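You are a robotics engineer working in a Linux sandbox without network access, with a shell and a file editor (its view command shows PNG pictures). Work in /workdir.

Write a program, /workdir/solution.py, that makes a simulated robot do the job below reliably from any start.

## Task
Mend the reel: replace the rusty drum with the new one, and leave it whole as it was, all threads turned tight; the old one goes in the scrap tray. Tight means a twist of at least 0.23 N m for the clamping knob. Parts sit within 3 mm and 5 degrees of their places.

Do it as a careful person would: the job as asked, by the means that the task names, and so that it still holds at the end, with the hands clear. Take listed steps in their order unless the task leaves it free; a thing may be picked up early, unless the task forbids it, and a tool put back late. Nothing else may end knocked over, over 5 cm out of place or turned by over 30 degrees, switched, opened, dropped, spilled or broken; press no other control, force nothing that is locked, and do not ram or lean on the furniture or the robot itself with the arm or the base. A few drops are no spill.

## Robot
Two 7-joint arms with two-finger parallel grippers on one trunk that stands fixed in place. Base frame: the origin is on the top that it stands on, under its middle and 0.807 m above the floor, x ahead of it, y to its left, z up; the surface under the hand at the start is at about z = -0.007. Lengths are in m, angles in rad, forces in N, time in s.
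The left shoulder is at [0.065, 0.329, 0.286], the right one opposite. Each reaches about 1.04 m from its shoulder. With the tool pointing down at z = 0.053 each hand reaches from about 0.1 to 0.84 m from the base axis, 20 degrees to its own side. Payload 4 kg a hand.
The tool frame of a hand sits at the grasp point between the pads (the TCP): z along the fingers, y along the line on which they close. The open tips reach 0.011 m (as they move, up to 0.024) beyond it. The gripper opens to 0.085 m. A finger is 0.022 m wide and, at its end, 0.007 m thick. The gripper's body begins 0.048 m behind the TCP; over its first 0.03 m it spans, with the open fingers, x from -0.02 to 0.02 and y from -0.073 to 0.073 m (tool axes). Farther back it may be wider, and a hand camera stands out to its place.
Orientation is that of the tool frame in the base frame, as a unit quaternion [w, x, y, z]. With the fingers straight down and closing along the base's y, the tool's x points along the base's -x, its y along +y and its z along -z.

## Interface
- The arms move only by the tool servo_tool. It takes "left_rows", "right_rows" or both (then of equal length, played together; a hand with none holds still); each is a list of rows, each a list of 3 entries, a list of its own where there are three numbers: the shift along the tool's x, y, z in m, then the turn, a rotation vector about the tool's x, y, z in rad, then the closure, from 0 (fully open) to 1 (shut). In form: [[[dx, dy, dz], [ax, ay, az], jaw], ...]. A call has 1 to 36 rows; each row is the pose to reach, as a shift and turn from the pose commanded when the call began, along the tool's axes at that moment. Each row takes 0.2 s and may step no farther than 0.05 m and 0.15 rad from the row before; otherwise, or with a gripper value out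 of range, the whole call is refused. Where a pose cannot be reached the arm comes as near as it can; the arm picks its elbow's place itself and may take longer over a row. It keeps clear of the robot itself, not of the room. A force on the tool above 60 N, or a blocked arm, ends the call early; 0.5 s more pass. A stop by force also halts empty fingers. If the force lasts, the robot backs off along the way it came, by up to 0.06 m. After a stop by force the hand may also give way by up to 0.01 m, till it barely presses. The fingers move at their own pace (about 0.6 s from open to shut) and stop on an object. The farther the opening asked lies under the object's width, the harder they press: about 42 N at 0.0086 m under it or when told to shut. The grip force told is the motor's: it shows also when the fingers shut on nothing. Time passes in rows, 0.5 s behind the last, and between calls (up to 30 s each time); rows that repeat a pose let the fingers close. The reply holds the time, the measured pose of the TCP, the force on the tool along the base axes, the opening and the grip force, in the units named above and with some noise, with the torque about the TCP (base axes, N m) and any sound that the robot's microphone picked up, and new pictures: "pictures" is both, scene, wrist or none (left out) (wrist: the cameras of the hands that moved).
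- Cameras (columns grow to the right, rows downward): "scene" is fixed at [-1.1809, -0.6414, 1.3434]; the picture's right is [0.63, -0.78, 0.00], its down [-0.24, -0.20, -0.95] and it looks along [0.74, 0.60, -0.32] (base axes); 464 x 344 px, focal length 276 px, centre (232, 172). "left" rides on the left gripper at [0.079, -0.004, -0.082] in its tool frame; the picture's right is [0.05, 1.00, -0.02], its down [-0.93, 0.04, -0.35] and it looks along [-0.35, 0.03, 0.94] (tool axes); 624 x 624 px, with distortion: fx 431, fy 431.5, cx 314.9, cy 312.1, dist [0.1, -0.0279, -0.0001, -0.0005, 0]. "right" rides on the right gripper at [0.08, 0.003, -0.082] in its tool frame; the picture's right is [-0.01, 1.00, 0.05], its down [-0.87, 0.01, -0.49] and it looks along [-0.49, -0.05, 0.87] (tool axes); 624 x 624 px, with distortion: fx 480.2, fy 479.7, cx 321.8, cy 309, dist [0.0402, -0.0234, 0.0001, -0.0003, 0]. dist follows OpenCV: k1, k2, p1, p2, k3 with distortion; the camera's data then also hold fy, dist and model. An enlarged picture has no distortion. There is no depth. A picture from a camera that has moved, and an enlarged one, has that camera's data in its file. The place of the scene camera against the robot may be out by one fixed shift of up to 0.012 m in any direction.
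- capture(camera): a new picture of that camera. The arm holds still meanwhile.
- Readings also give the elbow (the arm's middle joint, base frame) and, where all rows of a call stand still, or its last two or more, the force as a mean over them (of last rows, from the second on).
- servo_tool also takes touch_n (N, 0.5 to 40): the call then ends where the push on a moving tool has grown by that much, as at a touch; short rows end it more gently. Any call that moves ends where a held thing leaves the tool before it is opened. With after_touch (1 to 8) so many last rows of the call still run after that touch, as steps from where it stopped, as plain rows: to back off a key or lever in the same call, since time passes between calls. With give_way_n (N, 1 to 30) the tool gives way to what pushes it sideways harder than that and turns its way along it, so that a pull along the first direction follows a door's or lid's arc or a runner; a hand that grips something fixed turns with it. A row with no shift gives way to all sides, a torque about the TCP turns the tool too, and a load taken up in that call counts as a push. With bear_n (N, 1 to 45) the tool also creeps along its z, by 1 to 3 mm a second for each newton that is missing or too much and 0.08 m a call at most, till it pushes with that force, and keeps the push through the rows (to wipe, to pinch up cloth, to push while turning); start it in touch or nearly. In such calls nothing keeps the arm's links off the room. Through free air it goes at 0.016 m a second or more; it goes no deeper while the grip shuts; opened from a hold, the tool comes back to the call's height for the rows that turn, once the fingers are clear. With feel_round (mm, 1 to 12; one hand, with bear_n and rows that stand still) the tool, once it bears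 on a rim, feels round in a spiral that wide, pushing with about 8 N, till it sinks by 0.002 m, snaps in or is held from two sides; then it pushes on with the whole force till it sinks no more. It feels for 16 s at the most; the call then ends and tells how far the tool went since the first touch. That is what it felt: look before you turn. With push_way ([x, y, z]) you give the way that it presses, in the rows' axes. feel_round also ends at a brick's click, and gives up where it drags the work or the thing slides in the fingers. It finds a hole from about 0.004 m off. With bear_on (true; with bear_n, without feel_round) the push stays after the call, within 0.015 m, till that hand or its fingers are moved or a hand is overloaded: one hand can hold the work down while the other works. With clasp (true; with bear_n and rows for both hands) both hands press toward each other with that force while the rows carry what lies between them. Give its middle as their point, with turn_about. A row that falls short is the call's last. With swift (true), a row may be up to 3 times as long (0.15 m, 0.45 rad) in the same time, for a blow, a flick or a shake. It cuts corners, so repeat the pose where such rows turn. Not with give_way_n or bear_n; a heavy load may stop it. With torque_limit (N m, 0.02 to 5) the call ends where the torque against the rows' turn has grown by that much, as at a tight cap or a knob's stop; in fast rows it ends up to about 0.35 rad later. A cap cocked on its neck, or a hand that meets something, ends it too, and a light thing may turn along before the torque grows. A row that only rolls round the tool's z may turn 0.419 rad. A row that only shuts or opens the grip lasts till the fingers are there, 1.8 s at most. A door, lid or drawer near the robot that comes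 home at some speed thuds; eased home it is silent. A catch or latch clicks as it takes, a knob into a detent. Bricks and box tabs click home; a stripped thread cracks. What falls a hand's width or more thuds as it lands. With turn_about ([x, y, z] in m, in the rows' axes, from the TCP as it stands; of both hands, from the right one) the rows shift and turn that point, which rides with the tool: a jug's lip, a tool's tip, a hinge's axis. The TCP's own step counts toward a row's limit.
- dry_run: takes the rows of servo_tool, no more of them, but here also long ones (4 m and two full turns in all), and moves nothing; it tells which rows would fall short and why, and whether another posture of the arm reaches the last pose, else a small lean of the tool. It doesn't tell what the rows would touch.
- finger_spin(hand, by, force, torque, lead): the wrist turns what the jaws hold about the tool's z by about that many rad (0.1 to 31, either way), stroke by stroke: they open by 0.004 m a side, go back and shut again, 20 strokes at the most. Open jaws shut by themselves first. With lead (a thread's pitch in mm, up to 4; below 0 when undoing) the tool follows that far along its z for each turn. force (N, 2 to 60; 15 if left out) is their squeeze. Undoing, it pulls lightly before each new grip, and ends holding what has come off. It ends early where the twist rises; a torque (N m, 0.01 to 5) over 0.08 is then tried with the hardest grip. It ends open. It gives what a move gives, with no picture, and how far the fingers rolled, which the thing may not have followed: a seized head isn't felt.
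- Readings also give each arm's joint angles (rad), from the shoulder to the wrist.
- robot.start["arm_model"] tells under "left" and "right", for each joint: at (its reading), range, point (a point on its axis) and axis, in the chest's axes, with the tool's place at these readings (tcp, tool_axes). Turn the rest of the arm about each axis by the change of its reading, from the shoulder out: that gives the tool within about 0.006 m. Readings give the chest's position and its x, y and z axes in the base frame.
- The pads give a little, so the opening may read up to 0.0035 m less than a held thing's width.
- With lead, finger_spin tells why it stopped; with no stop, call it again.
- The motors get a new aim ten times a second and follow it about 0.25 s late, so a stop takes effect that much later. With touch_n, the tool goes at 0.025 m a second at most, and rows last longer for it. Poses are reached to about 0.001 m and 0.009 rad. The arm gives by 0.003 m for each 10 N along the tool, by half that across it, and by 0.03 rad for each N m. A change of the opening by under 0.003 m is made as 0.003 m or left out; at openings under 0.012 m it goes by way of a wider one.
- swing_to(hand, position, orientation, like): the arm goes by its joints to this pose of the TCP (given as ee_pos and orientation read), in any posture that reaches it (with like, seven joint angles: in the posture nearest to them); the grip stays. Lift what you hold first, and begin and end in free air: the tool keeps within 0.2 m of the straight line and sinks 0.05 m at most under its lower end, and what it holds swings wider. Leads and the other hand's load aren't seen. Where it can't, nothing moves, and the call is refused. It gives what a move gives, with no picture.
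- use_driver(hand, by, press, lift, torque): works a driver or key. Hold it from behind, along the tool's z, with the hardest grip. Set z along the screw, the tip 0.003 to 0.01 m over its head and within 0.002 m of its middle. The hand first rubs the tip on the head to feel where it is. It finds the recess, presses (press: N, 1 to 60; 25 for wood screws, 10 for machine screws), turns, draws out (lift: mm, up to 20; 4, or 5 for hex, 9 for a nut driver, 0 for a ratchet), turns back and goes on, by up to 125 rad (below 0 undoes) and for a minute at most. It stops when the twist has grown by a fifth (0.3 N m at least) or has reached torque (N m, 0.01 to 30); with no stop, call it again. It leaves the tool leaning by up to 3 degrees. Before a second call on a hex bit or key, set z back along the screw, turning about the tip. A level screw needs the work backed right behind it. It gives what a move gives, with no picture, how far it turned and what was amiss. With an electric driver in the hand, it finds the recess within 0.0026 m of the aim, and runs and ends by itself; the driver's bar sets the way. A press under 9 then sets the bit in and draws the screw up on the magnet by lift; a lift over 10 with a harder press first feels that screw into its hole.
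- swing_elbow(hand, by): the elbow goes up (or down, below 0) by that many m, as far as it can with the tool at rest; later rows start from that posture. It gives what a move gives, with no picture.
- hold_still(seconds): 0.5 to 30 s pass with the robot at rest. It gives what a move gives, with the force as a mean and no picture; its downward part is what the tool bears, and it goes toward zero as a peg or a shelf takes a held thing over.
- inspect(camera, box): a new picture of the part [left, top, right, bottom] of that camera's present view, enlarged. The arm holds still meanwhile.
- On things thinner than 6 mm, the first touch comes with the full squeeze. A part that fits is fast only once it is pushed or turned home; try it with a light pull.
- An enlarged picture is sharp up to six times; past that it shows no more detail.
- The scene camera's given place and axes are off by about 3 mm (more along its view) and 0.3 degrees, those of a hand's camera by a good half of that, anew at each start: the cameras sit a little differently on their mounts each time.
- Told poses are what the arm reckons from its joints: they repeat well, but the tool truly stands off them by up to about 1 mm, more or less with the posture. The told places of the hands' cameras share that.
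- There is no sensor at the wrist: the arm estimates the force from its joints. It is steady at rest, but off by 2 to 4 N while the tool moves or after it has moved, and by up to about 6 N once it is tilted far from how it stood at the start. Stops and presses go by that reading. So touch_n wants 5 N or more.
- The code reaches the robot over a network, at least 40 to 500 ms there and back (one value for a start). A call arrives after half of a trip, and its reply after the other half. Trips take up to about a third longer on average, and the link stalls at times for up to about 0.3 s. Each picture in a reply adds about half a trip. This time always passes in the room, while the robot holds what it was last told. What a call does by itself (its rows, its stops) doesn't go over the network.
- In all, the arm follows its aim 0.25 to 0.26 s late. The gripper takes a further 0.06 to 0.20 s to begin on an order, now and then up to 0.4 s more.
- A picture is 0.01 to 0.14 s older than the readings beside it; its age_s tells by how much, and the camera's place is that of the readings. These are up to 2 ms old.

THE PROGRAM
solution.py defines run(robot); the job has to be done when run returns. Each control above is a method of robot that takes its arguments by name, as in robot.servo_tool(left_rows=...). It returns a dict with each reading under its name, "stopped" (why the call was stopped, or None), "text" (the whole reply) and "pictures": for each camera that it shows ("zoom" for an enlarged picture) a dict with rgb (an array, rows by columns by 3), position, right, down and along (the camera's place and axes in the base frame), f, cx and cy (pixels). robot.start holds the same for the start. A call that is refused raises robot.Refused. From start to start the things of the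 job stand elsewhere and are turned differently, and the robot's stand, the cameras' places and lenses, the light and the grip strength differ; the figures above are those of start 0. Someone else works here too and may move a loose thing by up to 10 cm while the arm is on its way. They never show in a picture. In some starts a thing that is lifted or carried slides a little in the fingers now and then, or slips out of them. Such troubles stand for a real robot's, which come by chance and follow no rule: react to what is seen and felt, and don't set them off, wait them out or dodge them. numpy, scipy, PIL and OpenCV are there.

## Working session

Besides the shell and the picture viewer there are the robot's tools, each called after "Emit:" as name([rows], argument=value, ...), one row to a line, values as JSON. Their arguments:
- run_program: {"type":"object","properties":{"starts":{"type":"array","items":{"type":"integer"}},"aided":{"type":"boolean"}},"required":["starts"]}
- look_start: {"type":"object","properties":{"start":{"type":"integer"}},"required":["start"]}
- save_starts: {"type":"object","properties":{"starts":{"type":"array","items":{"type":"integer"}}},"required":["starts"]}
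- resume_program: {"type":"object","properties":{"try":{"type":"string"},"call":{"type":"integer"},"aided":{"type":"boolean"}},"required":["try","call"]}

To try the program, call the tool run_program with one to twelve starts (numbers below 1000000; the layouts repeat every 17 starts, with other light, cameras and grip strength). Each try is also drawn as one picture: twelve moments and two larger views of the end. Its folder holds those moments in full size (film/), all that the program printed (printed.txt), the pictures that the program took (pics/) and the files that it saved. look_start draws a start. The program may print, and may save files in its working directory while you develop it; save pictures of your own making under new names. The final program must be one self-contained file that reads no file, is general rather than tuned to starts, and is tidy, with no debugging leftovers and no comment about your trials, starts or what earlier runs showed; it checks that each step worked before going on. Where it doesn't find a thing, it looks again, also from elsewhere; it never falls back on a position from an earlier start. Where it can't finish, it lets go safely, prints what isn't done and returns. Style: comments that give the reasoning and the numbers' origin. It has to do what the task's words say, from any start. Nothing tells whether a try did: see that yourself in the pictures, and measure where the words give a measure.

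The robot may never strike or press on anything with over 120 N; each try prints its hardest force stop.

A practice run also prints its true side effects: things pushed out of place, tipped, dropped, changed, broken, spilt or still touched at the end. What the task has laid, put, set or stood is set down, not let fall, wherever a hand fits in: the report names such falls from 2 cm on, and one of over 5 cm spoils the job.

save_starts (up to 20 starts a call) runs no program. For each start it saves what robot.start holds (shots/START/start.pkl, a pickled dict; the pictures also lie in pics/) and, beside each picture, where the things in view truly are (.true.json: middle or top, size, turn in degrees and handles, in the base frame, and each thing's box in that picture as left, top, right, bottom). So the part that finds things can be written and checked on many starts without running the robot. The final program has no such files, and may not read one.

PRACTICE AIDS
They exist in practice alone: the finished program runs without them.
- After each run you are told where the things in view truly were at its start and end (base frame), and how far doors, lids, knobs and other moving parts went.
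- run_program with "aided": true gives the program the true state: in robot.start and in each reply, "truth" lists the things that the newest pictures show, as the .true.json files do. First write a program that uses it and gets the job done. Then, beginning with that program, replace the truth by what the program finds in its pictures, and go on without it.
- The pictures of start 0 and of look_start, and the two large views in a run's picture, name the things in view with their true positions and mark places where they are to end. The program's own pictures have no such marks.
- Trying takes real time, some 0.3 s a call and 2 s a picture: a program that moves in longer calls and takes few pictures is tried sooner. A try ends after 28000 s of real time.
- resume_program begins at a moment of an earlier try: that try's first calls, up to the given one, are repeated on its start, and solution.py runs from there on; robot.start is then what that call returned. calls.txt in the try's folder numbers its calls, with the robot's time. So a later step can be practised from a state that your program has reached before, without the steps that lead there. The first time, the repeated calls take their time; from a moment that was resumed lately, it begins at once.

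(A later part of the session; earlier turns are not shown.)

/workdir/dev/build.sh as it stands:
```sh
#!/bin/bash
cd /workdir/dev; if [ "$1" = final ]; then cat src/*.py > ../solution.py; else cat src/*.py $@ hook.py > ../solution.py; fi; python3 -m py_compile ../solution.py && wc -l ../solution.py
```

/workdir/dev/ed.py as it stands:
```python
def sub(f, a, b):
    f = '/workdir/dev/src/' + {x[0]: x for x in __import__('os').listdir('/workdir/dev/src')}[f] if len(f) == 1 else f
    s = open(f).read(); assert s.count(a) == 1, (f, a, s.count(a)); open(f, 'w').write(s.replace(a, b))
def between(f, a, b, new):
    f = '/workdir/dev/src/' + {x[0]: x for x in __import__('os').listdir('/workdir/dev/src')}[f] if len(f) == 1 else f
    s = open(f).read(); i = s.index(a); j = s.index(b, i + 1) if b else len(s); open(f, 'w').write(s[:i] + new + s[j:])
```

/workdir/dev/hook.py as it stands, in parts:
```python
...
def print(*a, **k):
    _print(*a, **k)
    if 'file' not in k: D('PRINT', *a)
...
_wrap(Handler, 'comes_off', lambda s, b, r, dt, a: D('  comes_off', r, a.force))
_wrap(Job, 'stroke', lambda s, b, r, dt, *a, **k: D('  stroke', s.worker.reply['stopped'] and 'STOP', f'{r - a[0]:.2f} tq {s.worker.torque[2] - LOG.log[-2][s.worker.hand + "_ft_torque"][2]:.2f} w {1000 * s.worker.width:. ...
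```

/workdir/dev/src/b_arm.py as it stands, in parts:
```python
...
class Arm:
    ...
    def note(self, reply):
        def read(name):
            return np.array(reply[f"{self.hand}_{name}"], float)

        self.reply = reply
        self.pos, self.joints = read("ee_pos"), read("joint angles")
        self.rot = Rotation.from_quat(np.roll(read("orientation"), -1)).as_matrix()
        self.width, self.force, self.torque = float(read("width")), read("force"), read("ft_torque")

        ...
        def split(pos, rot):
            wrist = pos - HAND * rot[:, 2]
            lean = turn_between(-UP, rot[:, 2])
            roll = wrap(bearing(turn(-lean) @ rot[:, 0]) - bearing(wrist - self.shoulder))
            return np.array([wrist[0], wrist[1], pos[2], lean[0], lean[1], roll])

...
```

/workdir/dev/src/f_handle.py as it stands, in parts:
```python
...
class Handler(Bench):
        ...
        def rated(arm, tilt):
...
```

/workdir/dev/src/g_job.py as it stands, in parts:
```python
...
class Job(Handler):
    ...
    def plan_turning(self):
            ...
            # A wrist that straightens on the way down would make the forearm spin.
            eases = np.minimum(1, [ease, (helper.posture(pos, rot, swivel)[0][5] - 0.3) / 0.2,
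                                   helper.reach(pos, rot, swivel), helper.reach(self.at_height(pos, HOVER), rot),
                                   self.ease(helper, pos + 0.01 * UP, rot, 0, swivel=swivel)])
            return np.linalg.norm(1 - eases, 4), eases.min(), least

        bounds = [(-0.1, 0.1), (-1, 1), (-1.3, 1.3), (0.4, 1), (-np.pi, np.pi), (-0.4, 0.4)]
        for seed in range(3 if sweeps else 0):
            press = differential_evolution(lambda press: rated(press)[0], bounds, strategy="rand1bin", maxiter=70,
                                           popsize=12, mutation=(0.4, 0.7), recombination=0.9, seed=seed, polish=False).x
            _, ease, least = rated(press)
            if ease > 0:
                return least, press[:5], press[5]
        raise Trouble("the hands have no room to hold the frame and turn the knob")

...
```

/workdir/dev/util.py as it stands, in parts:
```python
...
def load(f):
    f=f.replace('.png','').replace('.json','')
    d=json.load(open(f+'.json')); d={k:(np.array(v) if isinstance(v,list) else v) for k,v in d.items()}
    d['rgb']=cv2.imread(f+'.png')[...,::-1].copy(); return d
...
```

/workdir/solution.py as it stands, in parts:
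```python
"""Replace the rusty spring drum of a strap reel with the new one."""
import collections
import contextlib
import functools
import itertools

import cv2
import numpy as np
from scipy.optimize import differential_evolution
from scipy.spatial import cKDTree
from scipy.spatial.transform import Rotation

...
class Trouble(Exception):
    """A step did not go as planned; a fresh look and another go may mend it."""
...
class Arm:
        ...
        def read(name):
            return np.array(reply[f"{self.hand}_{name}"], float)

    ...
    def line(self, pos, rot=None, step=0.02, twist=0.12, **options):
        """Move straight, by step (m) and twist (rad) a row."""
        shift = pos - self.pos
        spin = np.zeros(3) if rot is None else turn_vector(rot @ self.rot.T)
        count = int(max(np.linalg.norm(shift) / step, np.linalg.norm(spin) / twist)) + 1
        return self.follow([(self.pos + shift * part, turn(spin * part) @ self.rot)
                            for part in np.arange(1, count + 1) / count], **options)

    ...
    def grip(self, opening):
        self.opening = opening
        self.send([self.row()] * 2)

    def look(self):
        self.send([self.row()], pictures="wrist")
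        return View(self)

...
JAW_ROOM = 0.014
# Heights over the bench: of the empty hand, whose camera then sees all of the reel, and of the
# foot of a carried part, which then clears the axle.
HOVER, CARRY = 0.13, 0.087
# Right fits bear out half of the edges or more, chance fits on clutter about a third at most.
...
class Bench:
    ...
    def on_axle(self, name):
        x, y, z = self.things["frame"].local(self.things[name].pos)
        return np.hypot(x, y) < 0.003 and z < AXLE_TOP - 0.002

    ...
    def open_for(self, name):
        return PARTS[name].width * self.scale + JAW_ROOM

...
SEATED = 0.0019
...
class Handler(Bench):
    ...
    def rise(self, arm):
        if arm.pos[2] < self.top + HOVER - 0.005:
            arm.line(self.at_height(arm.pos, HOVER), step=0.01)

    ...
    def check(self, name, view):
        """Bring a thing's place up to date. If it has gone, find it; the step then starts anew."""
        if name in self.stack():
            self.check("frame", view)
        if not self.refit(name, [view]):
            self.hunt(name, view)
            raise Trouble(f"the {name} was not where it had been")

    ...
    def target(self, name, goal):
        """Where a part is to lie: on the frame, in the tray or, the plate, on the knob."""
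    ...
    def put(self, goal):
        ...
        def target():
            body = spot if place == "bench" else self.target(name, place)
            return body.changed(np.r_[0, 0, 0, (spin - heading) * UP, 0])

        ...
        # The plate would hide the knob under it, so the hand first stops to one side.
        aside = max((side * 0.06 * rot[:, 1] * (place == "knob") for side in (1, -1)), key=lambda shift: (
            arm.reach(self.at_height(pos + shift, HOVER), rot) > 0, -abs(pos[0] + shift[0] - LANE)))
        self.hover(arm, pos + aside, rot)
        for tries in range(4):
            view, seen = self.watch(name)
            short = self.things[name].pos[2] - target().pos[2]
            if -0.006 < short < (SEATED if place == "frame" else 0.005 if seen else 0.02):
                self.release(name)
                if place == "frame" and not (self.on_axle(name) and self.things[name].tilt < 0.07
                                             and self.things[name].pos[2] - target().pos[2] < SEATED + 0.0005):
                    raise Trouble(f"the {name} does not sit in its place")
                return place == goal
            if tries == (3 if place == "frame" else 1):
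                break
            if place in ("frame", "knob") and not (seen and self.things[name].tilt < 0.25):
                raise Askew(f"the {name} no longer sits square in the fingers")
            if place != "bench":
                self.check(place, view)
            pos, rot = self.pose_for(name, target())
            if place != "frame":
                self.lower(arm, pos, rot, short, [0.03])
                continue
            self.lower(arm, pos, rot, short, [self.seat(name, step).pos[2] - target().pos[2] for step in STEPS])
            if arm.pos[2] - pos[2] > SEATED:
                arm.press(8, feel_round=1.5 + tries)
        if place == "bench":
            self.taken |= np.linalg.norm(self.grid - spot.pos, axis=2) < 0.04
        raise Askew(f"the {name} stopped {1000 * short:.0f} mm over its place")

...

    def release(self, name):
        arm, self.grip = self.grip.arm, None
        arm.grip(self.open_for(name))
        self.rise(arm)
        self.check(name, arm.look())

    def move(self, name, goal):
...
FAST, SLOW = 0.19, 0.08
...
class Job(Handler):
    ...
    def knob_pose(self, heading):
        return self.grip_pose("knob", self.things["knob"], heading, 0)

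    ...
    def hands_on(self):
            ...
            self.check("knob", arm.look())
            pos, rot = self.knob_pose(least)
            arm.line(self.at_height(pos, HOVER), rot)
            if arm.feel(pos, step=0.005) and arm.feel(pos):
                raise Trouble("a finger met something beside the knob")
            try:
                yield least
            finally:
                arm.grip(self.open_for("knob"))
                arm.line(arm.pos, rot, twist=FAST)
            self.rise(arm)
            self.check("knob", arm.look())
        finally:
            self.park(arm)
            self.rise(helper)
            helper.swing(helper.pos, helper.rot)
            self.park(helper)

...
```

```bash
cd /workdir/dev; cat t_log.py | head -30; python3 - <<'E'
import pickle, numpy as np
np.set_printoptions(precision=1, suppress=True, linewidth=200)
L=pickle.load(open('/workdir/runs/030_start61/log.pkl','rb'))
for d in L:
    n,name,kw=d['call']
    if 60<=n<=75 or 128<=n<=155:
        print(n,name,[k for k in kw if k!='pictures'], d['t'], 'L',1000*np.array(d['left_ee_pos']),np.array(d['left_force']),'R',1000*np.array(d['right_ee_pos']),np.array(d['right_force']),d['right_ft_torque'][2],d['right_width'],d['stopped'] and d['stopped'][:50])
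E
head -32 /workdir/runs/030_start61/dbg.txt | cut -c1-150
```

```text
import pickle,sys,numpy as np
np.set_printoptions(precision=1,suppress=True,linewidth=200)
d,a,b=sys.argv[1],int(sys.argv[2]),int(sys.argv[3]); names=sys.argv[4:]
L=pickle.load(open(f'../runs/{d}/log.pkl','rb'))
for r in L[a-1:b]:
    t={x['name']:x for x in r.get('truth') or []}
    s=' '.join(f"{n[:5]}{[round(1000*c) for c in t[n]['centre']]} {t[n].get('yaw')} t{t[n].get('tilt')}" for n in t if any(m in n for m in names))
    print(r['call'][0],'R',1000*np.array(r['right_ee_pos']),f"w{1000*r['right_width']:.1f}",np.array(r['right_force']),'L',1000*np.array(r['left_ee_pos']),s)
60 servo_tool ['right_rows'] 223.5 L [300.2 388.4  20.5] [ 0.2 -0.9 23.3] R [307.3 295.1  77.6] [-0.5  1.2  1.6] -0.04 0.0452 None
61 servo_tool ['right_rows'] 224.5 L [300.2 388.4  20.5] [ 0.1 -0.8 23.2] R [309.  294.9  75.8] [-0.2  1.4  1.4] -0.03 0.0452 None
62 servo_tool ['right_rows'] 226.1 L [300.2 388.4  20.5] [ 0.2 -0.8 23.3] R [309.  295.   76.1] [-0.1  1.6  1.6] -0.03 0.0313 None
63 servo_tool ['right_rows'] 229.4 L [300.2 388.4  20.6] [ 0.2 -0.9 23.4] R [308.  295.2  76.6] [-2.8  4.2  2.6] 0.04 0.0313 None
64 servo_tool ['right_rows'] 230.8 L [300.2 388.4  20.5] [ 0.2 -0.9 23.3] R [308.8 295.   77.3] [-0.2  2.1  1.3] -0.02 0.0449 None
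65 servo_tool ['right_rows'] 234.2 L [300.2 388.4  20.5] [ 0.4 -0.8 23.3] R [308.7 294.7  77.1] [0.5 1.5 2.8] 0.05 0.0449 None
66 servo_tool ['right_rows'] 235.8 L [300.2 388.4  20.5] [ 0.3 -1.  23.1] R [308.9 295.   76.9] [0.2 0.7 3.4] 0.04 0.0313 None
67 servo_tool ['right_rows'] 239.2 L [300.2 388.4  20.5] [ 0.4 -0.6 26. ] R [308.4 295.4  77.3] [-2.2  2.6  1.9] -0.06 0.0313 None
68 servo_tool ['right_rows'] 240.8 L [300.2 388.4  20.5] [ 0.4 -0.6 26.1] R [309.2 294.7  77. ] [0.5 0.6 1.7] 0.07 0.0449 None
69 servo_tool ['right_rows'] 244.2 L [300.2 388.4  20.5] [ 0.3 -0.6 26.3] R [309.  295.2  76.9] [0.8 1.7 1.8] -0.06 0.0449 None
70 servo_tool ['right_rows'] 245.2 L [300.2 388.4  20.5] [ 0.3 -0.7 26. ] R [308.1 294.6  78.3] [0.2 2.2 1.9] -0.11 0.0449 None
71 servo_tool ['right_rows'] 246.8 L [300.2 388.4  20.5] [ 0.3 -0.7 26.1] R [308.2 295.1  78.4] [1.3 3.1 1.8] -0.12 0.0313 None
72 servo_tool ['right_rows'] 250.2 L [300.2 388.4  20.5] [ 0.4 -0.7 26.4] R [308.6 294.8  78.8] [-0.8  2.1  2.2] 0.02 0.0313 None
73 servo_tool ['right_rows'] 251.6 L [300.2 388.4  20.5] [ 0.3 -0.8 26. ] R [308.6 294.9  79.2] [-0.6  2.   2.2] 0.01 0.0452 None
74 servo_tool ['right_rows'] 254.9 L [300.2 388.4  20.5] [ 0.2 -0.6 26.2] R [308.3 295.   78.5] [-1.2  1.8  1.9] 0.03 0.0452 None
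75 servo_tool ['right_rows'] 256.6 L [300.2 388.4  20.5] [ 0.4 -0.6 26.1] R [308.  295.   78.7] [-1.2  1.6  1.9] 0.04 0.0313 None
128 servo_tool ['right_rows'] 382.7 L [300.3 388.1  20.5] [ 0.7 -1.5 25.8] R [308.5 294.8  84.6] [-0.3  1.5  2.7] -0.09 0.0452 None
129 servo_tool ['right_rows'] 386.1 L [300.3 388.1  20.5] [ 0.7 -1.5 25.9] R [308.4 295.3  84.5] [-0.3  1.6  3. ] -0.1 0.0452 None
130 servo_tool ['right_rows'] 387.7 L [300.2 388.1  20.5] [ 0.7 -1.5 25.9] R [308.6 295.1  84.1] [0.5 1.2 2.9] -0.06 0.0313 None
131 servo_tool ['right_rows'] 391.1 L [300.2 388.1  20.5] [ 0.7 -1.5 25.9] R [308.6 295.2  84.9] [1.3 1.9 1.8] -0.07 0.0313 None
132 servo_tool ['right_rows'] 392.7 L [300.2 388.1  20.5] [ 0.8 -1.5 25.9] R [308.5 295.3  85. ] [1.3 2.  1.9] -0.08 0.0452 None
133 servo_tool ['right_rows'] 396.1 L [300.2 388.1  20.5] [ 0.8 -1.6 25.8] R [308.7 295.4  84.6] [-0.3  0.7  2.6] -0.04 0.0452 None
134 servo_tool ['right_rows'] 397.7 L [300.2 388.1  20.5] [ 0.7 -1.5 25.8] R [308.9 295.2  84.6] [-0.2  0.6  2.8] -0.05 0.0313 None
135 servo_tool ['right_rows'] 401.2 L [300.2 388.1  20.5] [ 0.6 -1.5 25.8] R [308.6 295.2  85.5] [-0.1  2.1  1.4] -0.13 0.0313 None
136 servo_tool ['right_rows'] 402.8 L [300.2 388.1  20.5] [ 0.7 -1.5 25.9] R [308.8 294.9  85.3] [-0.1  2.1  1.4] -0.08 0.0449 None
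137 servo_tool ['right_rows'] 406.2 L [300.2 388.1  20.5] [ 0.9 -1.6 25.6] R [308.4 295.   85.1] [0.8 1.8 3.1] -0.12 0.0449 None
138 servo_tool ['right_rows'] 407.8 L [300.2 388.1  20.5] [ 0.7 -1.4 26. ] R [308.4 294.9  85.4] [0.7 1.3 3.4] -0.13 0.0313 None
139 servo_tool ['right_rows'] 412.0 L [297.1 391.7  20.5] [-7.8  7.4 25.5] R [319.9 282.9  82.7] [-0.5  2.2  1.1] 0.0 0.0207 stopped in row 13 (right hand): the held thing lef
140 servo_tool ['right_rows'] 413.6 L [297.2 391.6  20.5] [-7.4  7.3 25.8] R [320.2 282.9  82.5] [-0.4  2.2  1.2] 0.0 0.0456 None
141 servo_tool ['right_rows'] 417.0 L [301.1 388.7  20.4] [ 0.4  0.4 25.9] R [312.4 290.8  83.6] [-5.9 12.7  0.7] 0.12 0.0464 None
142 servo_tool ['right_rows'] 418.6 L [301.  386.   20.6] [ 2.4 -3.9 25.2] R [320.  283.2 119. ] [0.4 0.9 2.2] -0.09 0.0456 None
143 servo_tool ['right_rows'] 423.7 L [301.  386.   20.6] [ 2.3 -3.6 25.4] R [165.9 -91.4 310.2] [1.1 1.6 2.3] -0.03 0.0456 None
144 swing_to ['hand', 'position', 'like', 'orientation'] 430.4 L [300.9 386.1  20.6] [ 2.1 -3.4 25.7] R [ 166.4 -568.5  309.5] [1.8 2.3 1.1] -0.04 0.0456 None
145 servo_tool ['left_rows'] 433.3 L [300.7 387.6 112.1] [-0.1 -1.3 -0.3] R [ 166.8 -568.4  309.9] [2.1 1.9 1.4] -0.06 0.0456 None
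146 swing_to ['hand', 'position', 'like', 'orientation'] 435.6 L [300.2 387.3 112.3] [-0.7 -1.8  0.3] R [ 166.8 -568.4  309.9] [2.2 2.  1.4] -0.07 0.0456 None
147 servo_tool ['left_rows'] 436.6 L [300.8 387.9 120.6] [ 0.9 -1.  -0.3] R [ 166.8 -568.4  309.8] [2.1 1.9 1.4] -0.06 0.0456 None
148 servo_tool ['left_rows'] 439.8 L [254.4 503.7 310.2] [ 1.5  0.7 -1.3] R [ 166.8 -568.4  309.8] [2.2 2.  1.5] -0.06 0.0456 None
149 swing_to ['hand', 'position', 'like', 'orientation'] 441.9 L [166.6 568.4 310. ] [ 2.   2.2 -0.8] R [ 166.8 -568.3  309.9] [2.1 2.  1.5] -0.06 0.0456 None
150 swing_to ['hand', 'position', 'like', 'orientation'] 463.9 L [236.8 523.1 310. ] [ 0.3  1.9 -1.3] R [ 166.7 -568.4  309.8] [2.2 2.  1.4] -0.07 0.0456 None
151 servo_tool ['left_rows'] 467.3 L [299.6 390.6 121. ] [ 0.4 -2.6  0.4] R [ 166.7 -568.4  309.8] [2.3 2.  1.4] -0.07 0.0456 None
152 servo_tool ['left_rows'] 468.3 L [299.6 390.4 121.5] [ 0.2 -2.5 -0.1] R [ 166.7 -568.4  309.9] [2.4 2.  1.4] -0.06 0.0456 None
153 swing_to ['hand', 'position', 'like', 'orientation'] 470.0 L [298.  389.9 120.9] [-0.1 -0.3  0.1] R [ 166.8 -568.4  309.8] [2.3 2.1 1.4] -0.07 0.0456 None
154 servo_tool ['left_rows', 'touch_n'] 474.9 L [296.9 390.5  22.8] [-1.  -2.6  1. ] R [ 166.8 -568.4  309.8] [2.4 2.1 1.4] -0.08 0.0456 None
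155 servo_tool ['left_rows', 'bear_n', 'push_way', 'bear_on'] 477.2 L [296.6 390.8  19.9] [-1.4  0.2 25.9] R [ 166.7 -568.5  309.7] [2.4 2.1 1.4] -0.06 0.0456 None
[26 t=70] found new drum True 0.81
[26 t=70] survey True 34s
[31 t=116]   fit knob ok 0.75 d [-0.  -0.2  0.7] dyaw -16.9 tilt 0.0 h 55.5 
[36 t=130]   fit knob ok 0.81 d [0.  0.2 0.2] dyaw 0.8 tilt 0.0 h 55.7 
[36 t=130]   fit knob ok 0.78 d [-0. -0.  0.] dyaw -0.8 tilt 0.0 h 55.7 
[39 t=139]   touch [-0.  -0.5 12.8] [0.6 0.4 3.7]
[40 t=141]   touch [-0.  -0.4 12.8] [1.  0.7 3.3]
[41 t=143] calibrated right [-0.4  1.2 -1.3 -1.5  1.8  0.6] [ 0.2  0.3 -0.8  1.  -1.  -0.6] top -9.1 scale 1.038
[41 t=143] PLAN knob bench 3.69 right 0.79 tilt 0 0s
[43 t=154] turning [0.08, 0.97, -0.18, 0.63, 0.06] 21s
[46 t=182]   fit frame ok 0.55 d [0.4 0.3 0. ] dyaw 0.2 tilt 0.0 h 0.0 
[49 t=191] hold [-0.4 -0.4 -0.3] [ 0.4 -0.9 23.7] sw -0.31 elbow [214.  608.  561.1] [222.6 598.3 566.2]
[52 t=204]   fit frame ok 0.87 d [-0.5 -0.3  0. ] dyaw -0.2 tilt 0.0 h 0.0 
[52 t=204]   fit knob ok 0.86 d [ 0.1  0.  -0.2] dyaw 0.5 tilt 0.0 h 55.5 
[58 t=218]   stroke None 2.36 tq 0.12 w 31.3 over 1.2 [2.6 3.4 5.4] [ 0.3 -0.4  0.4] H 23.4
[63 t=229]   stroke None 2.37 tq 0.07 w 31.3 over 1.6 [-2.8  4.2  2.6] [-0.4  0.  -0.8] H 23.4
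[67 t=239]   stroke None 2.36 tq -0.10 w 31.3 over 2.1 [-2.2  2.6  1.9] [-0.   0.2 -0.6] H 26.0
[72 t=250]   stroke None 2.36 tq 0.14 w 31.3 over 2.6 [-0.8  2.1  2.2] [ 0.2 -0.4  0.5] H 26.4
[76 t=260]   stroke None 2.36 tq -0.18 w 31.3 over 3.0 [0.9 3.  1.2] [ 0.5 -0.4  0.3] H 26.1
[81 t=271]   stroke None 2.35 tq -0.10 w 31.3 over 3.5 [-2.4  4.4  1.5] [-0.1  0.2 -0.2] H 26.3
[85 t=280]   stroke None 2.36 tq -0.13 w 31.3 over 4.0 [-2.5  4.4  2.5] [ 0.1 -0.2 -0.7] H 26.1
[89 t=290]   stroke None 2.36 tq 0.10 w 31.3 over 4.4 [-1.6  4.3  3.2] [-0.4  0.2  0.3] H 26.1
[94 t=301]   stroke None 2.35 tq -0.06 w 31.3 over 4.9 [ 0.5 -0.6  2.1] [ 0.1 -0.4  0.9] H 26.3
[99 t=312]   stroke None 2.35 tq -0.21 w 31.3 over 5.4 [0.7 1.3 1.9] [-0.2 -0.2 -0. ] H 26.2
[103 t=322]   stroke None 2.35 tq -0.04 w 31.3 over 5.8 [0.4 2.7 1.8] [ 0.3 -0.7 -0.5] H 26.1
[107 t=332]   stroke None 2.35 tq -0.13 w 31.3 over 6.3 [0.7 2.4 2.2] [-0.  -0.3 -0.5] H 26.1
[111 t=342]   stroke None 2.35 tq 0.10 w 31.3 over 6.8 [0.6 1.3 1.7] [ 0.8 -0.9  0.1] H 26.0
[115 t=352]   stroke None 2.36 tq 0.12 w 31.3 over 7.3 [-0.1  2.1  1.8] [-0.  -0.7 -0.4] H 25.8
[119 t=362]   stroke None 2.35 tq 0.06 w 31.3 over 7.7 [-1.2  2.   3.6] [ 0.4 -0.4 -0.3] H 25.9
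[123 t=371]   stroke None 2.36 tq -0.01 w 31.3 over 8.2 [-0.5  1.9  2.2] [ 0.3 -0.7 -0.2] H 25.3
[127 t=381]   stroke None 2.35 tq -0.04 w 31.3 over 8.5 [-0.6  1.9  2.7] [ 0.1 -0.4  0.2] H 25.9
[131 t=391]   stroke None 2.36 tq -0.01 w 31.3 over 8.5 [1.3 1.9 1.8] [0.2 0.  0.6] H 25.9
```

```bash
cd /workdir/dev; python3 - <<'E'
import pickle, numpy as np
np.set_printoptions(precision=2, suppress=True, linewidth=200)
L=pickle.load(open('/workdir/runs/030_start61/log.pkl','rb'))
for d in L:
    n,name,kw=d['call']
    if n in (57,58,60,63,65,80,81,100,103,119) or 128<=n<=143:
        print(n, d['t'], np.array(d['right_joint angles']), 1000*np.array(d['right_elbow']), len(kw.get('right_rows',[])))
    if n==139: print(d['text']); print(kw['right_rows'][-1])
E
```

```text
57 211.7 [ 1.26  1.09  0.21  0.8  -0.2   1.27 -1.1 ] [179.   24.2 479.9] 2
58 218.5 [ 1.11  1.1  -0.23  0.78  0.21  1.28  1.08] [230.3   4.  477.2] 30
60 223.5 [ 1.26  1.08  0.21  0.8  -0.2   1.27 -1.1 ] [180.   23.  480.9] 13
63 229.4 [ 1.12  1.1  -0.23  0.8   0.22  1.26  1.08] [229.    4.1 479.1] 13
65 234.2 [ 1.26  1.08  0.21  0.81 -0.19  1.26 -1.1 ] [179.1  23.1 480.9] 13
80 267.4 [ 1.25  1.09  0.21  0.79 -0.2   1.28 -1.09] [180.9  23.3 480. ] 2
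81 270.8 [ 1.11  1.11 -0.25  0.77  0.23  1.29  1.07] [231.1   5.  475. ] 13
100 313.3 [ 1.11  1.1  -0.24  0.77  0.23  1.29  1.07] [230.    4.1 477.1] 2
103 321.7 [ 1.11  1.1  -0.24  0.78  0.23  1.28  1.07] [230.    3.2 478.9] 13
119 361.7 [ 1.12  1.1  -0.23  0.77  0.21  1.29  1.07] [228.9   4.  479.1] 13
128 382.7 [ 1.12  1.09 -0.23  0.78  0.21  1.28  1.07] [227.9   2.9 480.8] 2
129 386.1 [ 1.25  1.09  0.2   0.77 -0.19  1.3  -1.1 ] [181.1  23.  481. ] 13
130 387.7 [ 1.25  1.09  0.2   0.78 -0.19  1.3  -1.1 ] [181.1  23.  481. ] 2
131 391.1 [ 1.12  1.09 -0.22  0.78  0.21  1.29  1.08] [226.9   4.  481.1] 13
132 392.7 [ 1.12  1.09 -0.22  0.78  0.21  1.29  1.07] [226.1   3.9 481.1] 2
133 396.1 [ 1.26  1.08  0.21  0.79 -0.19  1.29 -1.1 ] [179.1  21.9 483.1] 13
134 397.7 [ 1.26  1.08  0.21  0.79 -0.19  1.28 -1.1 ] [179.9  22.1 483.2] 2
135 401.2 [ 1.12  1.1  -0.22  0.76  0.2   1.3   1.08] [228.2   4.1 479. ] 13
136 402.8 [ 1.12  1.1  -0.22  0.77  0.2   1.3   1.08] [228.2   4.1 479. ] 2
137 406.2 [ 1.26  1.08  0.21  0.79 -0.2   1.29 -1.1 ] [179.1  22.2 482.9] 13
138 407.8 [ 1.26  1.08  0.21  0.79 -0.2   1.29 -1.1 ] [179.1  22.  483.8] 2
139 412.0 [ 1.11  1.1  -0.22  0.77  0.23  1.31  1.02] [232.    1.9 478.9] 13
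t: 412.0
left_ee_pos: [0.2971, 0.3917, 0.0205]
left_orientation: [0.192, 0.701, 0.643, -0.24]
left_force: [-7.8, 7.4, 25.5]
left_still pressing with: 25
left_ft_torque: [0.44, 0.34, -0.24]
left_width: 0.0
left_finger_force: 53.6
left_joint angles: [-1.049, 0.859, -0.431, 2.15, -0.136, 0.668, -0.679]
left_elbow: [0.2131, 0.608, 0.563]
right_ee_pos: [0.3199, 0.2829, 0.0827]
right_orientation: [0.013, 0.41, 0.912, -0.012]
right_force: [-0.5, 2.2, 1.1]
right_ft_torque: [-0.38, -0.08, 0.0]
right_width: 0.0207
right_finger_force: 0.2
right_joint angles: [1.108, 1.098, -0.222, 0.771, 0.23, 1.314, 1.021]
right_elbow: [0.232, 0.0019, 0.4789]
right joints allow a turn about the tool's z of: [4.363, -2.269]
chest position: [-0.0001, -0.0001, 0.2857]
chest axes: [[1.0, 0.0001, 0.0002], [-0.0001, 1.0, 0.0004], [-0.0002, -0.0004, 1.0]]
head pan, tilt: [0.916, 0.922]
stopped in row 13 (right hand): the held thing left the tool; the commanded pose is now the measured one
[[-9.337415963256409e-07, -1.8768581082770415e-06, -0.00046874531254219103], [-0.004301172921344829, -0.0037433019292981125, -2.355611738422899], 0.7513731060872598]
140 413.6 [ 1.11  1.1  -0.22  0.77  0.23  1.31  1.02] [232.    1.9 478.9] 2
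141 417.0 [ 1.24  1.06  0.18  0.83 -0.18  1.25 -1.08] [184.   17.  488.8] 13
142 418.6 [ 1.23  1.03  0.19  0.78 -0.17  1.34 -1.09] [185.3   9.  501.2] 4
143 423.7 [ 1.06 -0.33 -0.06  2.15 -0.04  1.01  0.04] [  -2.1 -452.   683.9] 21
```

```bash
cd /workdir/dev; python3 - <<'E'
import pickle, glob, numpy as np
np.set_printoptions(precision=0, suppress=True, linewidth=200)
for f in sorted(glob.glob('/workdir/runs/0[123]*/log.pkl')):
    try: L=pickle.load(open(f,'rb'))
    except Exception as e: continue
    for i,d in enumerate(L):
        if isinstance(d,dict) and d.get('stopped') and 'left the tool' in d['stopped']:
            h='left' if 'left hand' in d['stopped'] else 'right'
            j=i-1
            while j>0 and abs(L[j-1][h+'_width']-L[i-1][h+'_width'])<0.003: j-=1
            print(f.split('/')[3], d['call'][0], d['call'][1], f"w {1000*L[i-1][h+'_width']:.0f}", 'dt', round(d['t']-L[j]['t'],1), 'moved', 1000*(np.array(d[h+'_ee_pos'])-L[j][h+'_ee_pos']), [l for l in d['text'].split('\n') if 'sound' in l or 'thud' in l])
E
```

```text
023_start0 315 servo_tool w 30 dt 1.9 moved [-1.  0. 66.] []
024_start0 147 servo_tool w 31 dt 3.4 moved [96. 58. 38.] []
024_start0 160 servo_tool w 31 dt 1.4 moved [ 1.  1. 37.] []
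024_start3 162 servo_tool w 48 dt 1.8 moved [ 1. -0. 52.] []
025_start14 161 servo_tool w 49 dt 2.8 moved [ 1.  0. 50.] []
025_start3 209 servo_tool w 51 dt 2.7 moved [ 0. -0. 52.] []
029_start36 169 servo_tool w 47 dt 3.7 moved [-0.  0. 65.] []
029_start50 222 servo_tool w 50 dt 4.3 moved [-41. 134.  97.] ['heard: thud']
029_start50 231 servo_tool w 46 dt 0.6 moved [-1.  5. -1.] []
030_start61 139 servo_tool w 31 dt 4.2 moved [ 12. -12.  -3.] []
```

```bash
cd /workdir/dev; python3 - <<'E'
from ed import *
sub('a','"""Replace the rusty spring drum of a strap reel with the new one."""','''"""Replace the rusty spring drum of a strap reel with the new one.

The reel is a frame with an upright axle that carries, from below, the drum, the spool, the side
plate and the clamping knob. The program finds the things by fitting models of their edges to the
hand cameras' pictures. It undoes the knob, lays the parts on the bare bench, sets the rusty drum
in the tray, stacks the new drum and the other parts again and tightens the knob. Each part is
looked at before it is gripped, in the fingers and after it is let go; one that has been moved or
has slipped is found again and gripped anew.

Lengths are in m, angles in rad and forces in N; places are in the robot's base frame.
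"""''')
sub('e','''# Heights over the bench: of the empty hand, whose camera then sees all of the reel, and of the
# foot of a carried part, which then clears the axle.
HOVER, CARRY = 0.13, 0.087''','''# From this height over the bench a hand's camera sees all of the reel, and a held part clears the axle.
HOVER = 0.13''')
sub('g','''                arm.grip(self.open_for("knob"))
                arm.line(arm.pos, rot, twist=FAST)
''','''                # A hand that has slipped off the knob is back round it before it turns.
                arm.grip(self.open_for("knob"))
                arm.line(self.knob_pose(least)[0], step=0.005)
                arm.line(arm.pos, rot, twist=FAST)
''')
sub('f','''                self.release(name)
                if place == "frame" and not (self.on_axle(name) and self.things[name].tilt < 0.07
                                             and self.things[name].pos[2] - target().pos[2] < SEATED + 0.0005):
                    raise Trouble(f"the {name} does not sit in its place")
                return place == goal''','''                self.release(name, place)
                return place == goal''')
sub('f','''    def release(self, name):
        arm, self.grip = self.grip.arm, None
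        arm.grip(self.open_for(name))
        self.rise(arm)
        self.check(name, arm.look())
''','''    def release(self, name, place):
        """Let go and look: on the frame a part has to sit within the 3 mm and 5 degrees allowed."""
        arm, self.grip = self.grip.arm, None
        arm.grip(self.open_for(name))
        self.rise(arm)
        view = arm.look()
        if place == "frame" and not self.on_axle(name):
            self.check("frame", view)
        self.check(name, view)
        part = self.things[name]
        if place == "frame" and not (self.on_axle(name) and part.tilt < 0.07
                                     and part.pos[2] - self.target(name, place).pos[2] < SEATED + 0.0005):
            raise Trouble(f"the {name} does not sit in its place")
''')
sub('f','''            if arm.pos[2] - pos[2] > SEATED:
                arm.press''','''            # A part that has stopped short stands on an edge; a small spiral finds the way past it.
            if arm.pos[2] - pos[2] > SEATED:
                arm.press''')
E
./build.sh final; python3 -m pyflakes ../solution.py; awk 'length>120{print FILENAME": "FNR": "length}' src/*.py; python3 - <<'E'
import ast,re
s=open('/workdir/solution.py').read(); t=ast.parse(s)
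names=set()
for n in ast.walk(t):
    if isinstance(n,(ast.FunctionDef,ast.ClassDef)): names.add(n.name)
    if isinstance(n,ast.Name) and isinstance(n.ctx,ast.Store): names.add(n.id)
    if isinstance(n,ast.Attribute) and isinstance(n.ctx,ast.Store): names.add(n.attr)
    if isinstance(n,ast.arg): names.add(n.arg)
loads=set()
for n in ast.walk(t):
    if isinstance(n,ast.Name) and isinstance(n.ctx,ast.Load): loads.add(n.id)
    if isinstance(n,ast.Attribute) and isinstance(n.ctx,ast.Load): loads.add(n.attr)
print(sorted(names-loads))
E
```

```text
1476 ../solution.py
src/g_job.py: 64: 121
['_', 'run', 'torque']
python3.13: No module named pyflakes
```

```bash
cd /workdir/dev; python3 - <<'E'
from ed import *
sub('b','self.width, self.force, self.torque = float(read("width")), read("force"), read("ft_torque")','self.width, self.force = float(read("width")), read("force")')
sub('/workdir/dev/hook.py','s.worker.torque[2]','LOG.log[-1][s.worker.hand + "_ft_torque"][2]')
sub('g','''            press = differential_evolution(lambda press: rated(press)[0], bounds, strategy="rand1bin", maxiter=70,
                                           popsize=12, mutation=(0.4, 0.7), recombination=0.9, seed=seed, polish=False).x''','''            press = differential_evolution(
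                lambda press: rated(press)[0], bounds, strategy="rand1bin", maxiter=70, popsize=12,
                mutation=(0.4, 0.7), recombination=0.9, seed=seed, polish=False).x''')
E
./build.sh; cat t_turn.py; cat t_plan.py; cat layouts.py; cat par.sh; cat vdev.py | head -40
```

```text
1547 ../solution.py
from t_plan import *
import vdev
src2=vdev.src.replace('''_, ease, least = rated(press)\n''','''_, ease, least = rated(press); self.merit=ease; self.sw=[round(s[0],2) for s in sweeps]\n''').replace('**OPT',os.environ.get('OPT','')); exec(compile(src2,'x','exec'),vars(sys.modules['t_plan'])); exec(compile(src2,'x','exec'),vars(vdev))
np.set_printoptions(precision=2)
for n in sys.argv[1:]:
    j = job_of(int(n)) if n.isdigit() else job_at(n,60); j.appoint_worker(); h = j.other(j.worker); t1 = time.time(); j.merit=-9; j.sw=[]
    try:
        r = j.plan_turning(); q,e=h.posture(*j.press_pose(*r[1]),r[2]); o = f'{r[1]} sw {r[2]:.2f} elbow {e} q {q[3:]}'
    except Exception as e: o = 'NONE '+str(e)[:30]
    print(n, f'{j.merit:.2f}', max(j.sw+[-9]), o if os.environ.get('V') else '', f'{time.time() - t1:.0f}s', flush=True)
from vdev import *
import time
L = pickle.load(open('/workdir/dev/layouts.pkl', 'rb'))
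ST = pickle.load(open('/workdir/shots/0/start.pkl', 'rb'))
def job_of(n, shift=(0, 0, 0), dyaw=0):
    T = L[n]; j = Job(FakeRobot(ST)); f = T['reel frame']; j.top = f['foot_top_z'][0]; j.scale = f['size'][0] / 0.162
    B = lambda shape, t, z=0, s=None: Body(shape, j.at_height(np.array(t['centre']), z), turn(np.radians(t['yaw']) * UP), s or j.scale)
    j.things['frame'] = B(FRAME, f).changed(np.r_[shift, 0, 0, dyaw, 0])
    for name in ("rusty drum", "spool", "plate", "knob"): j.things[name] = j.seat(name)
    j.things['tray'] = B(TRAY, T['scrap tray'], 0, 1); j.things['board'] = B(BOARD, T['reel parts board']); j.things['new drum'] = B(DRUM, T['new drum'], 0.0075)
    r = T['leaflet riser']; yaw = np.radians(r['yaw'] + 90)
    steps = Shape([(oblong(0.4, 2, 0.165), 0, 0.137), (oblong(0.4, 2, 0.2), 0, 0.2), (oblong(0.4, 2, 0.24), 0, 0.4)], spacing=1)
    j.things['riser'] = Body(steps, j.at_height(np.array(r['centre']) - 0.075 * level(yaw), 0), turn(yaw * UP))
    for a in j.arms: a.pos, a.rot = a.lookout(); a.joints = a.posture(a.pos, a.rot)[0]
    j.calibrate = lambda arm: None
    return j
if __name__ == '__main__':
  for n in map(int, sys.argv[1:]):
    j = job_of(n); j.appoint_worker(); h = j.other(j.worker); t0 = time.time(); P = []; t1 = time.time()
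    try:
        r = j.plan_turning(); o = f'{j.turn_merit:.2f} {r[1]}'
    except Trouble: o = 'NONE'
    print(n, j.worker.hand, len(P), o, f'{t1 - t0:.0f}s {time.time() - t1:.0f}s', flush=True)
import json,glob,numpy as np,cv2,pickle
L={}
for d in glob.glob('shots/*'):
    s=int(d.split('/')[1]); T=L.setdefault(s%17,{})
    for f in glob.glob(d+'/pics/*.true.json'):
        for t in json.load(open(f))['things']: T.setdefault(t['name'],t)
pickle.dump(L,open('dev/layouts.pkl','wb'))
ims=[]
for k in range(17):
    im=np.full((300,480,3),255,np.uint8); P=lambda x,y:(int(240-y*330),int(270-x*330))
    for n,t in L[k].items():
        if 'size' not in t or 'centre' not in t: continue
        a=np.radians(t['yaw']); u=np.array([np.cos(a),np.sin(a)]); v=np.array([-u[1],u[0]]); c=np.array(t['centre'][:2])
        pts=np.array([P(*(c+i*u*t['size'][0]/2+j*v*t['size'][1]/2)) for i,j in((1,1),(1,-1),(-1,-1),(-1,1))])
        col=(0,0,255) if 'tray' in n else (255,0,0) if 'new' in n else (0,150,200) if 'board' in n else (0,160,0) if t['foot_top_z'][1]>0.08 else (0,0,0)
        cv2.polylines(im,[pts],True,col,1)
    for y in(.33,-.33):
        cv2.circle(im,P(.06,y),15,(120,120,120),-1); cv2.circle(im,P(.06,y),int(.25*330),(200,200,200),1); cv2.circle(im,P(.06,y),int(.71*330),(200,200,200),1)
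    cv2.line(im,P(.4,.7),P(.4,-.7),(220,200,220),1); cv2.circle(im,P(0,0),15,(120,120,120),-1)
    cv2.putText(im,str(k),(5,20),0,.7,(0,0,0),2); cv2.rectangle(im,(0,0),(479,299),(0,0,0)); ims.append(im)
    T=L[k]; print(k,[ (n[:7],T[n]['foot_top_z']) for n in('reel frame','strap spool','side plate','clamping knob','new drum') if n in T], T['reel frame']['size'], T['strap spool']['size'], T['new drum']['size'], T['side plate']['size'])
print(set(n for T in L.values() for n in T))
while len(ims)%4: ims.append(ims[0]*0)
cv2.imwrite('/tmp/m.png',np.vstack([np.hstack(ims[i:i+4]) for i in range(0,len(ims),4)]))
#!/bin/bash
# run a script over many runs, in two processes
s=$1; shift; a=(); b=(); i=0
for r in "$@"; do r=$(basename $r); if (( i++ % 2 )); then b+=($r); else a+=($r); fi; done
python3 $s "${a[@]}" > /tmp/o1 2>&1 & python3 $s "${b[@]}" > /tmp/o2 2>&1; wait; cat /tmp/o1 /tmp/o2
import os; os.environ["OMP_NUM_THREADS"] = os.environ["OPENBLAS_NUM_THREADS"] = "1"
import sys, glob, json, pickle, types
src = ''.join(open(f).read() for f in sorted(glob.glob('/workdir/dev/src/*.py')))
open('/tmp/sol_all.py','w').write(src)
exec(compile(src, '/tmp/sol_all.py', 'exec'))
cv2.setNumThreads(1); np.set_printoptions(precision=4, suppress=True, linewidth=200)
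class FakeRobot:
    def __init__(s, start): s.start = start
def old_views(run, names, start=1):
    st = pickle.load(open(f'/workdir/shots/{start}/start.pkl', 'rb')); a = Arm(FakeRobot(st), 'right')
    p0 = st['pictures']['right']; ax0 = np.array([p0[k] for k in ('right', 'down', 'along')]).T
    M = a.rot.T @ ax0; t = a.rot.T @ (np.array(p0['position']) - a.pos); out = []
    for n in names:
        w = 0.085
        if isinstance(n, tuple): n, w = n
        f = glob.glob(f'/workdir/runs/{run}/pics/{n:03d}_*.png')[0]; p = json.load(open(f[:-4] + '.json')); p['rgb'] = cv2.imread(f)[..., ::-1].copy()
        ax = np.array([p[k] for k in ('right', 'down', 'along')]).T
        a.rot = ax @ M.T; a.pos = np.array(p['position']) - a.rot @ t; a.width = w; a.reply = {'pictures': {'right': p}}; v = View(a); v.name = str(n); out.append(v)
    return out
def run_views(run):
    d = f'/workdir/runs/{run}'; log = pickle.load(open(d + '/log.pkl', 'rb'))
    files = sorted([f for f in glob.glob(d + '/pics/*.png') if not os.path.basename(f).startswith('000')], key=lambda f: int(os.path.basename(f).split('_')[0]))
    rs = [r for r in log if r['pictures']]; files = files[len(files) - len(rs):]
    first = [r for r in log if 'left_ee_pos' in r][0]
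    arms = {h: Arm(FakeRobot(first), h) for h in ('left', 'right')}; out = []; T = {}
    for r, f in zip(rs, files):
        h = list(r['pictures'])[0]; assert h in f
        r['pictures'][h]['rgb'] = cv2.imread(f)[..., ::-1].copy(); arms[h].note(r); v = View(arms[h]); v.name = str(r['call'][0]); v.truth = {x['name']: x for x in r.get('truth') or []}; T.update(v.truth); out.append(v)
    return out, T
def draw(view, bodies, others=(), k=2, crop=True, hand=False):
    im = cv2.resize(np.ascontiguousarray(view.picture['rgb'][..., ::-1]), None, fx=k, fy=k, interpolation=cv2.INTER_CUBIC); allp = []
    im = (255 * (im / 255.) ** 0.8).astype(np.uint8)
    for b in bodies:
        pts, nrm, pix, clear = nearest(view, b, [o for o in list(bodies) + list(others) if o is not b], 2)
        if not len(pts): continue
        q = view.project(b.world(pts)); allp.append(q)
        for p, e, c in zip(q, pix, clear):
            good = c > 0.4 and np.linalg.norm(p - e) < 1.2
            cv2.circle(im, tuple(np.round(((p + 0.5) * k - 0.5) * 16).astype(int)), 16, (0, 255, 0) if good else (0, 0, 255), -1, cv2.LINE_AA, 4)
    if hand:
```

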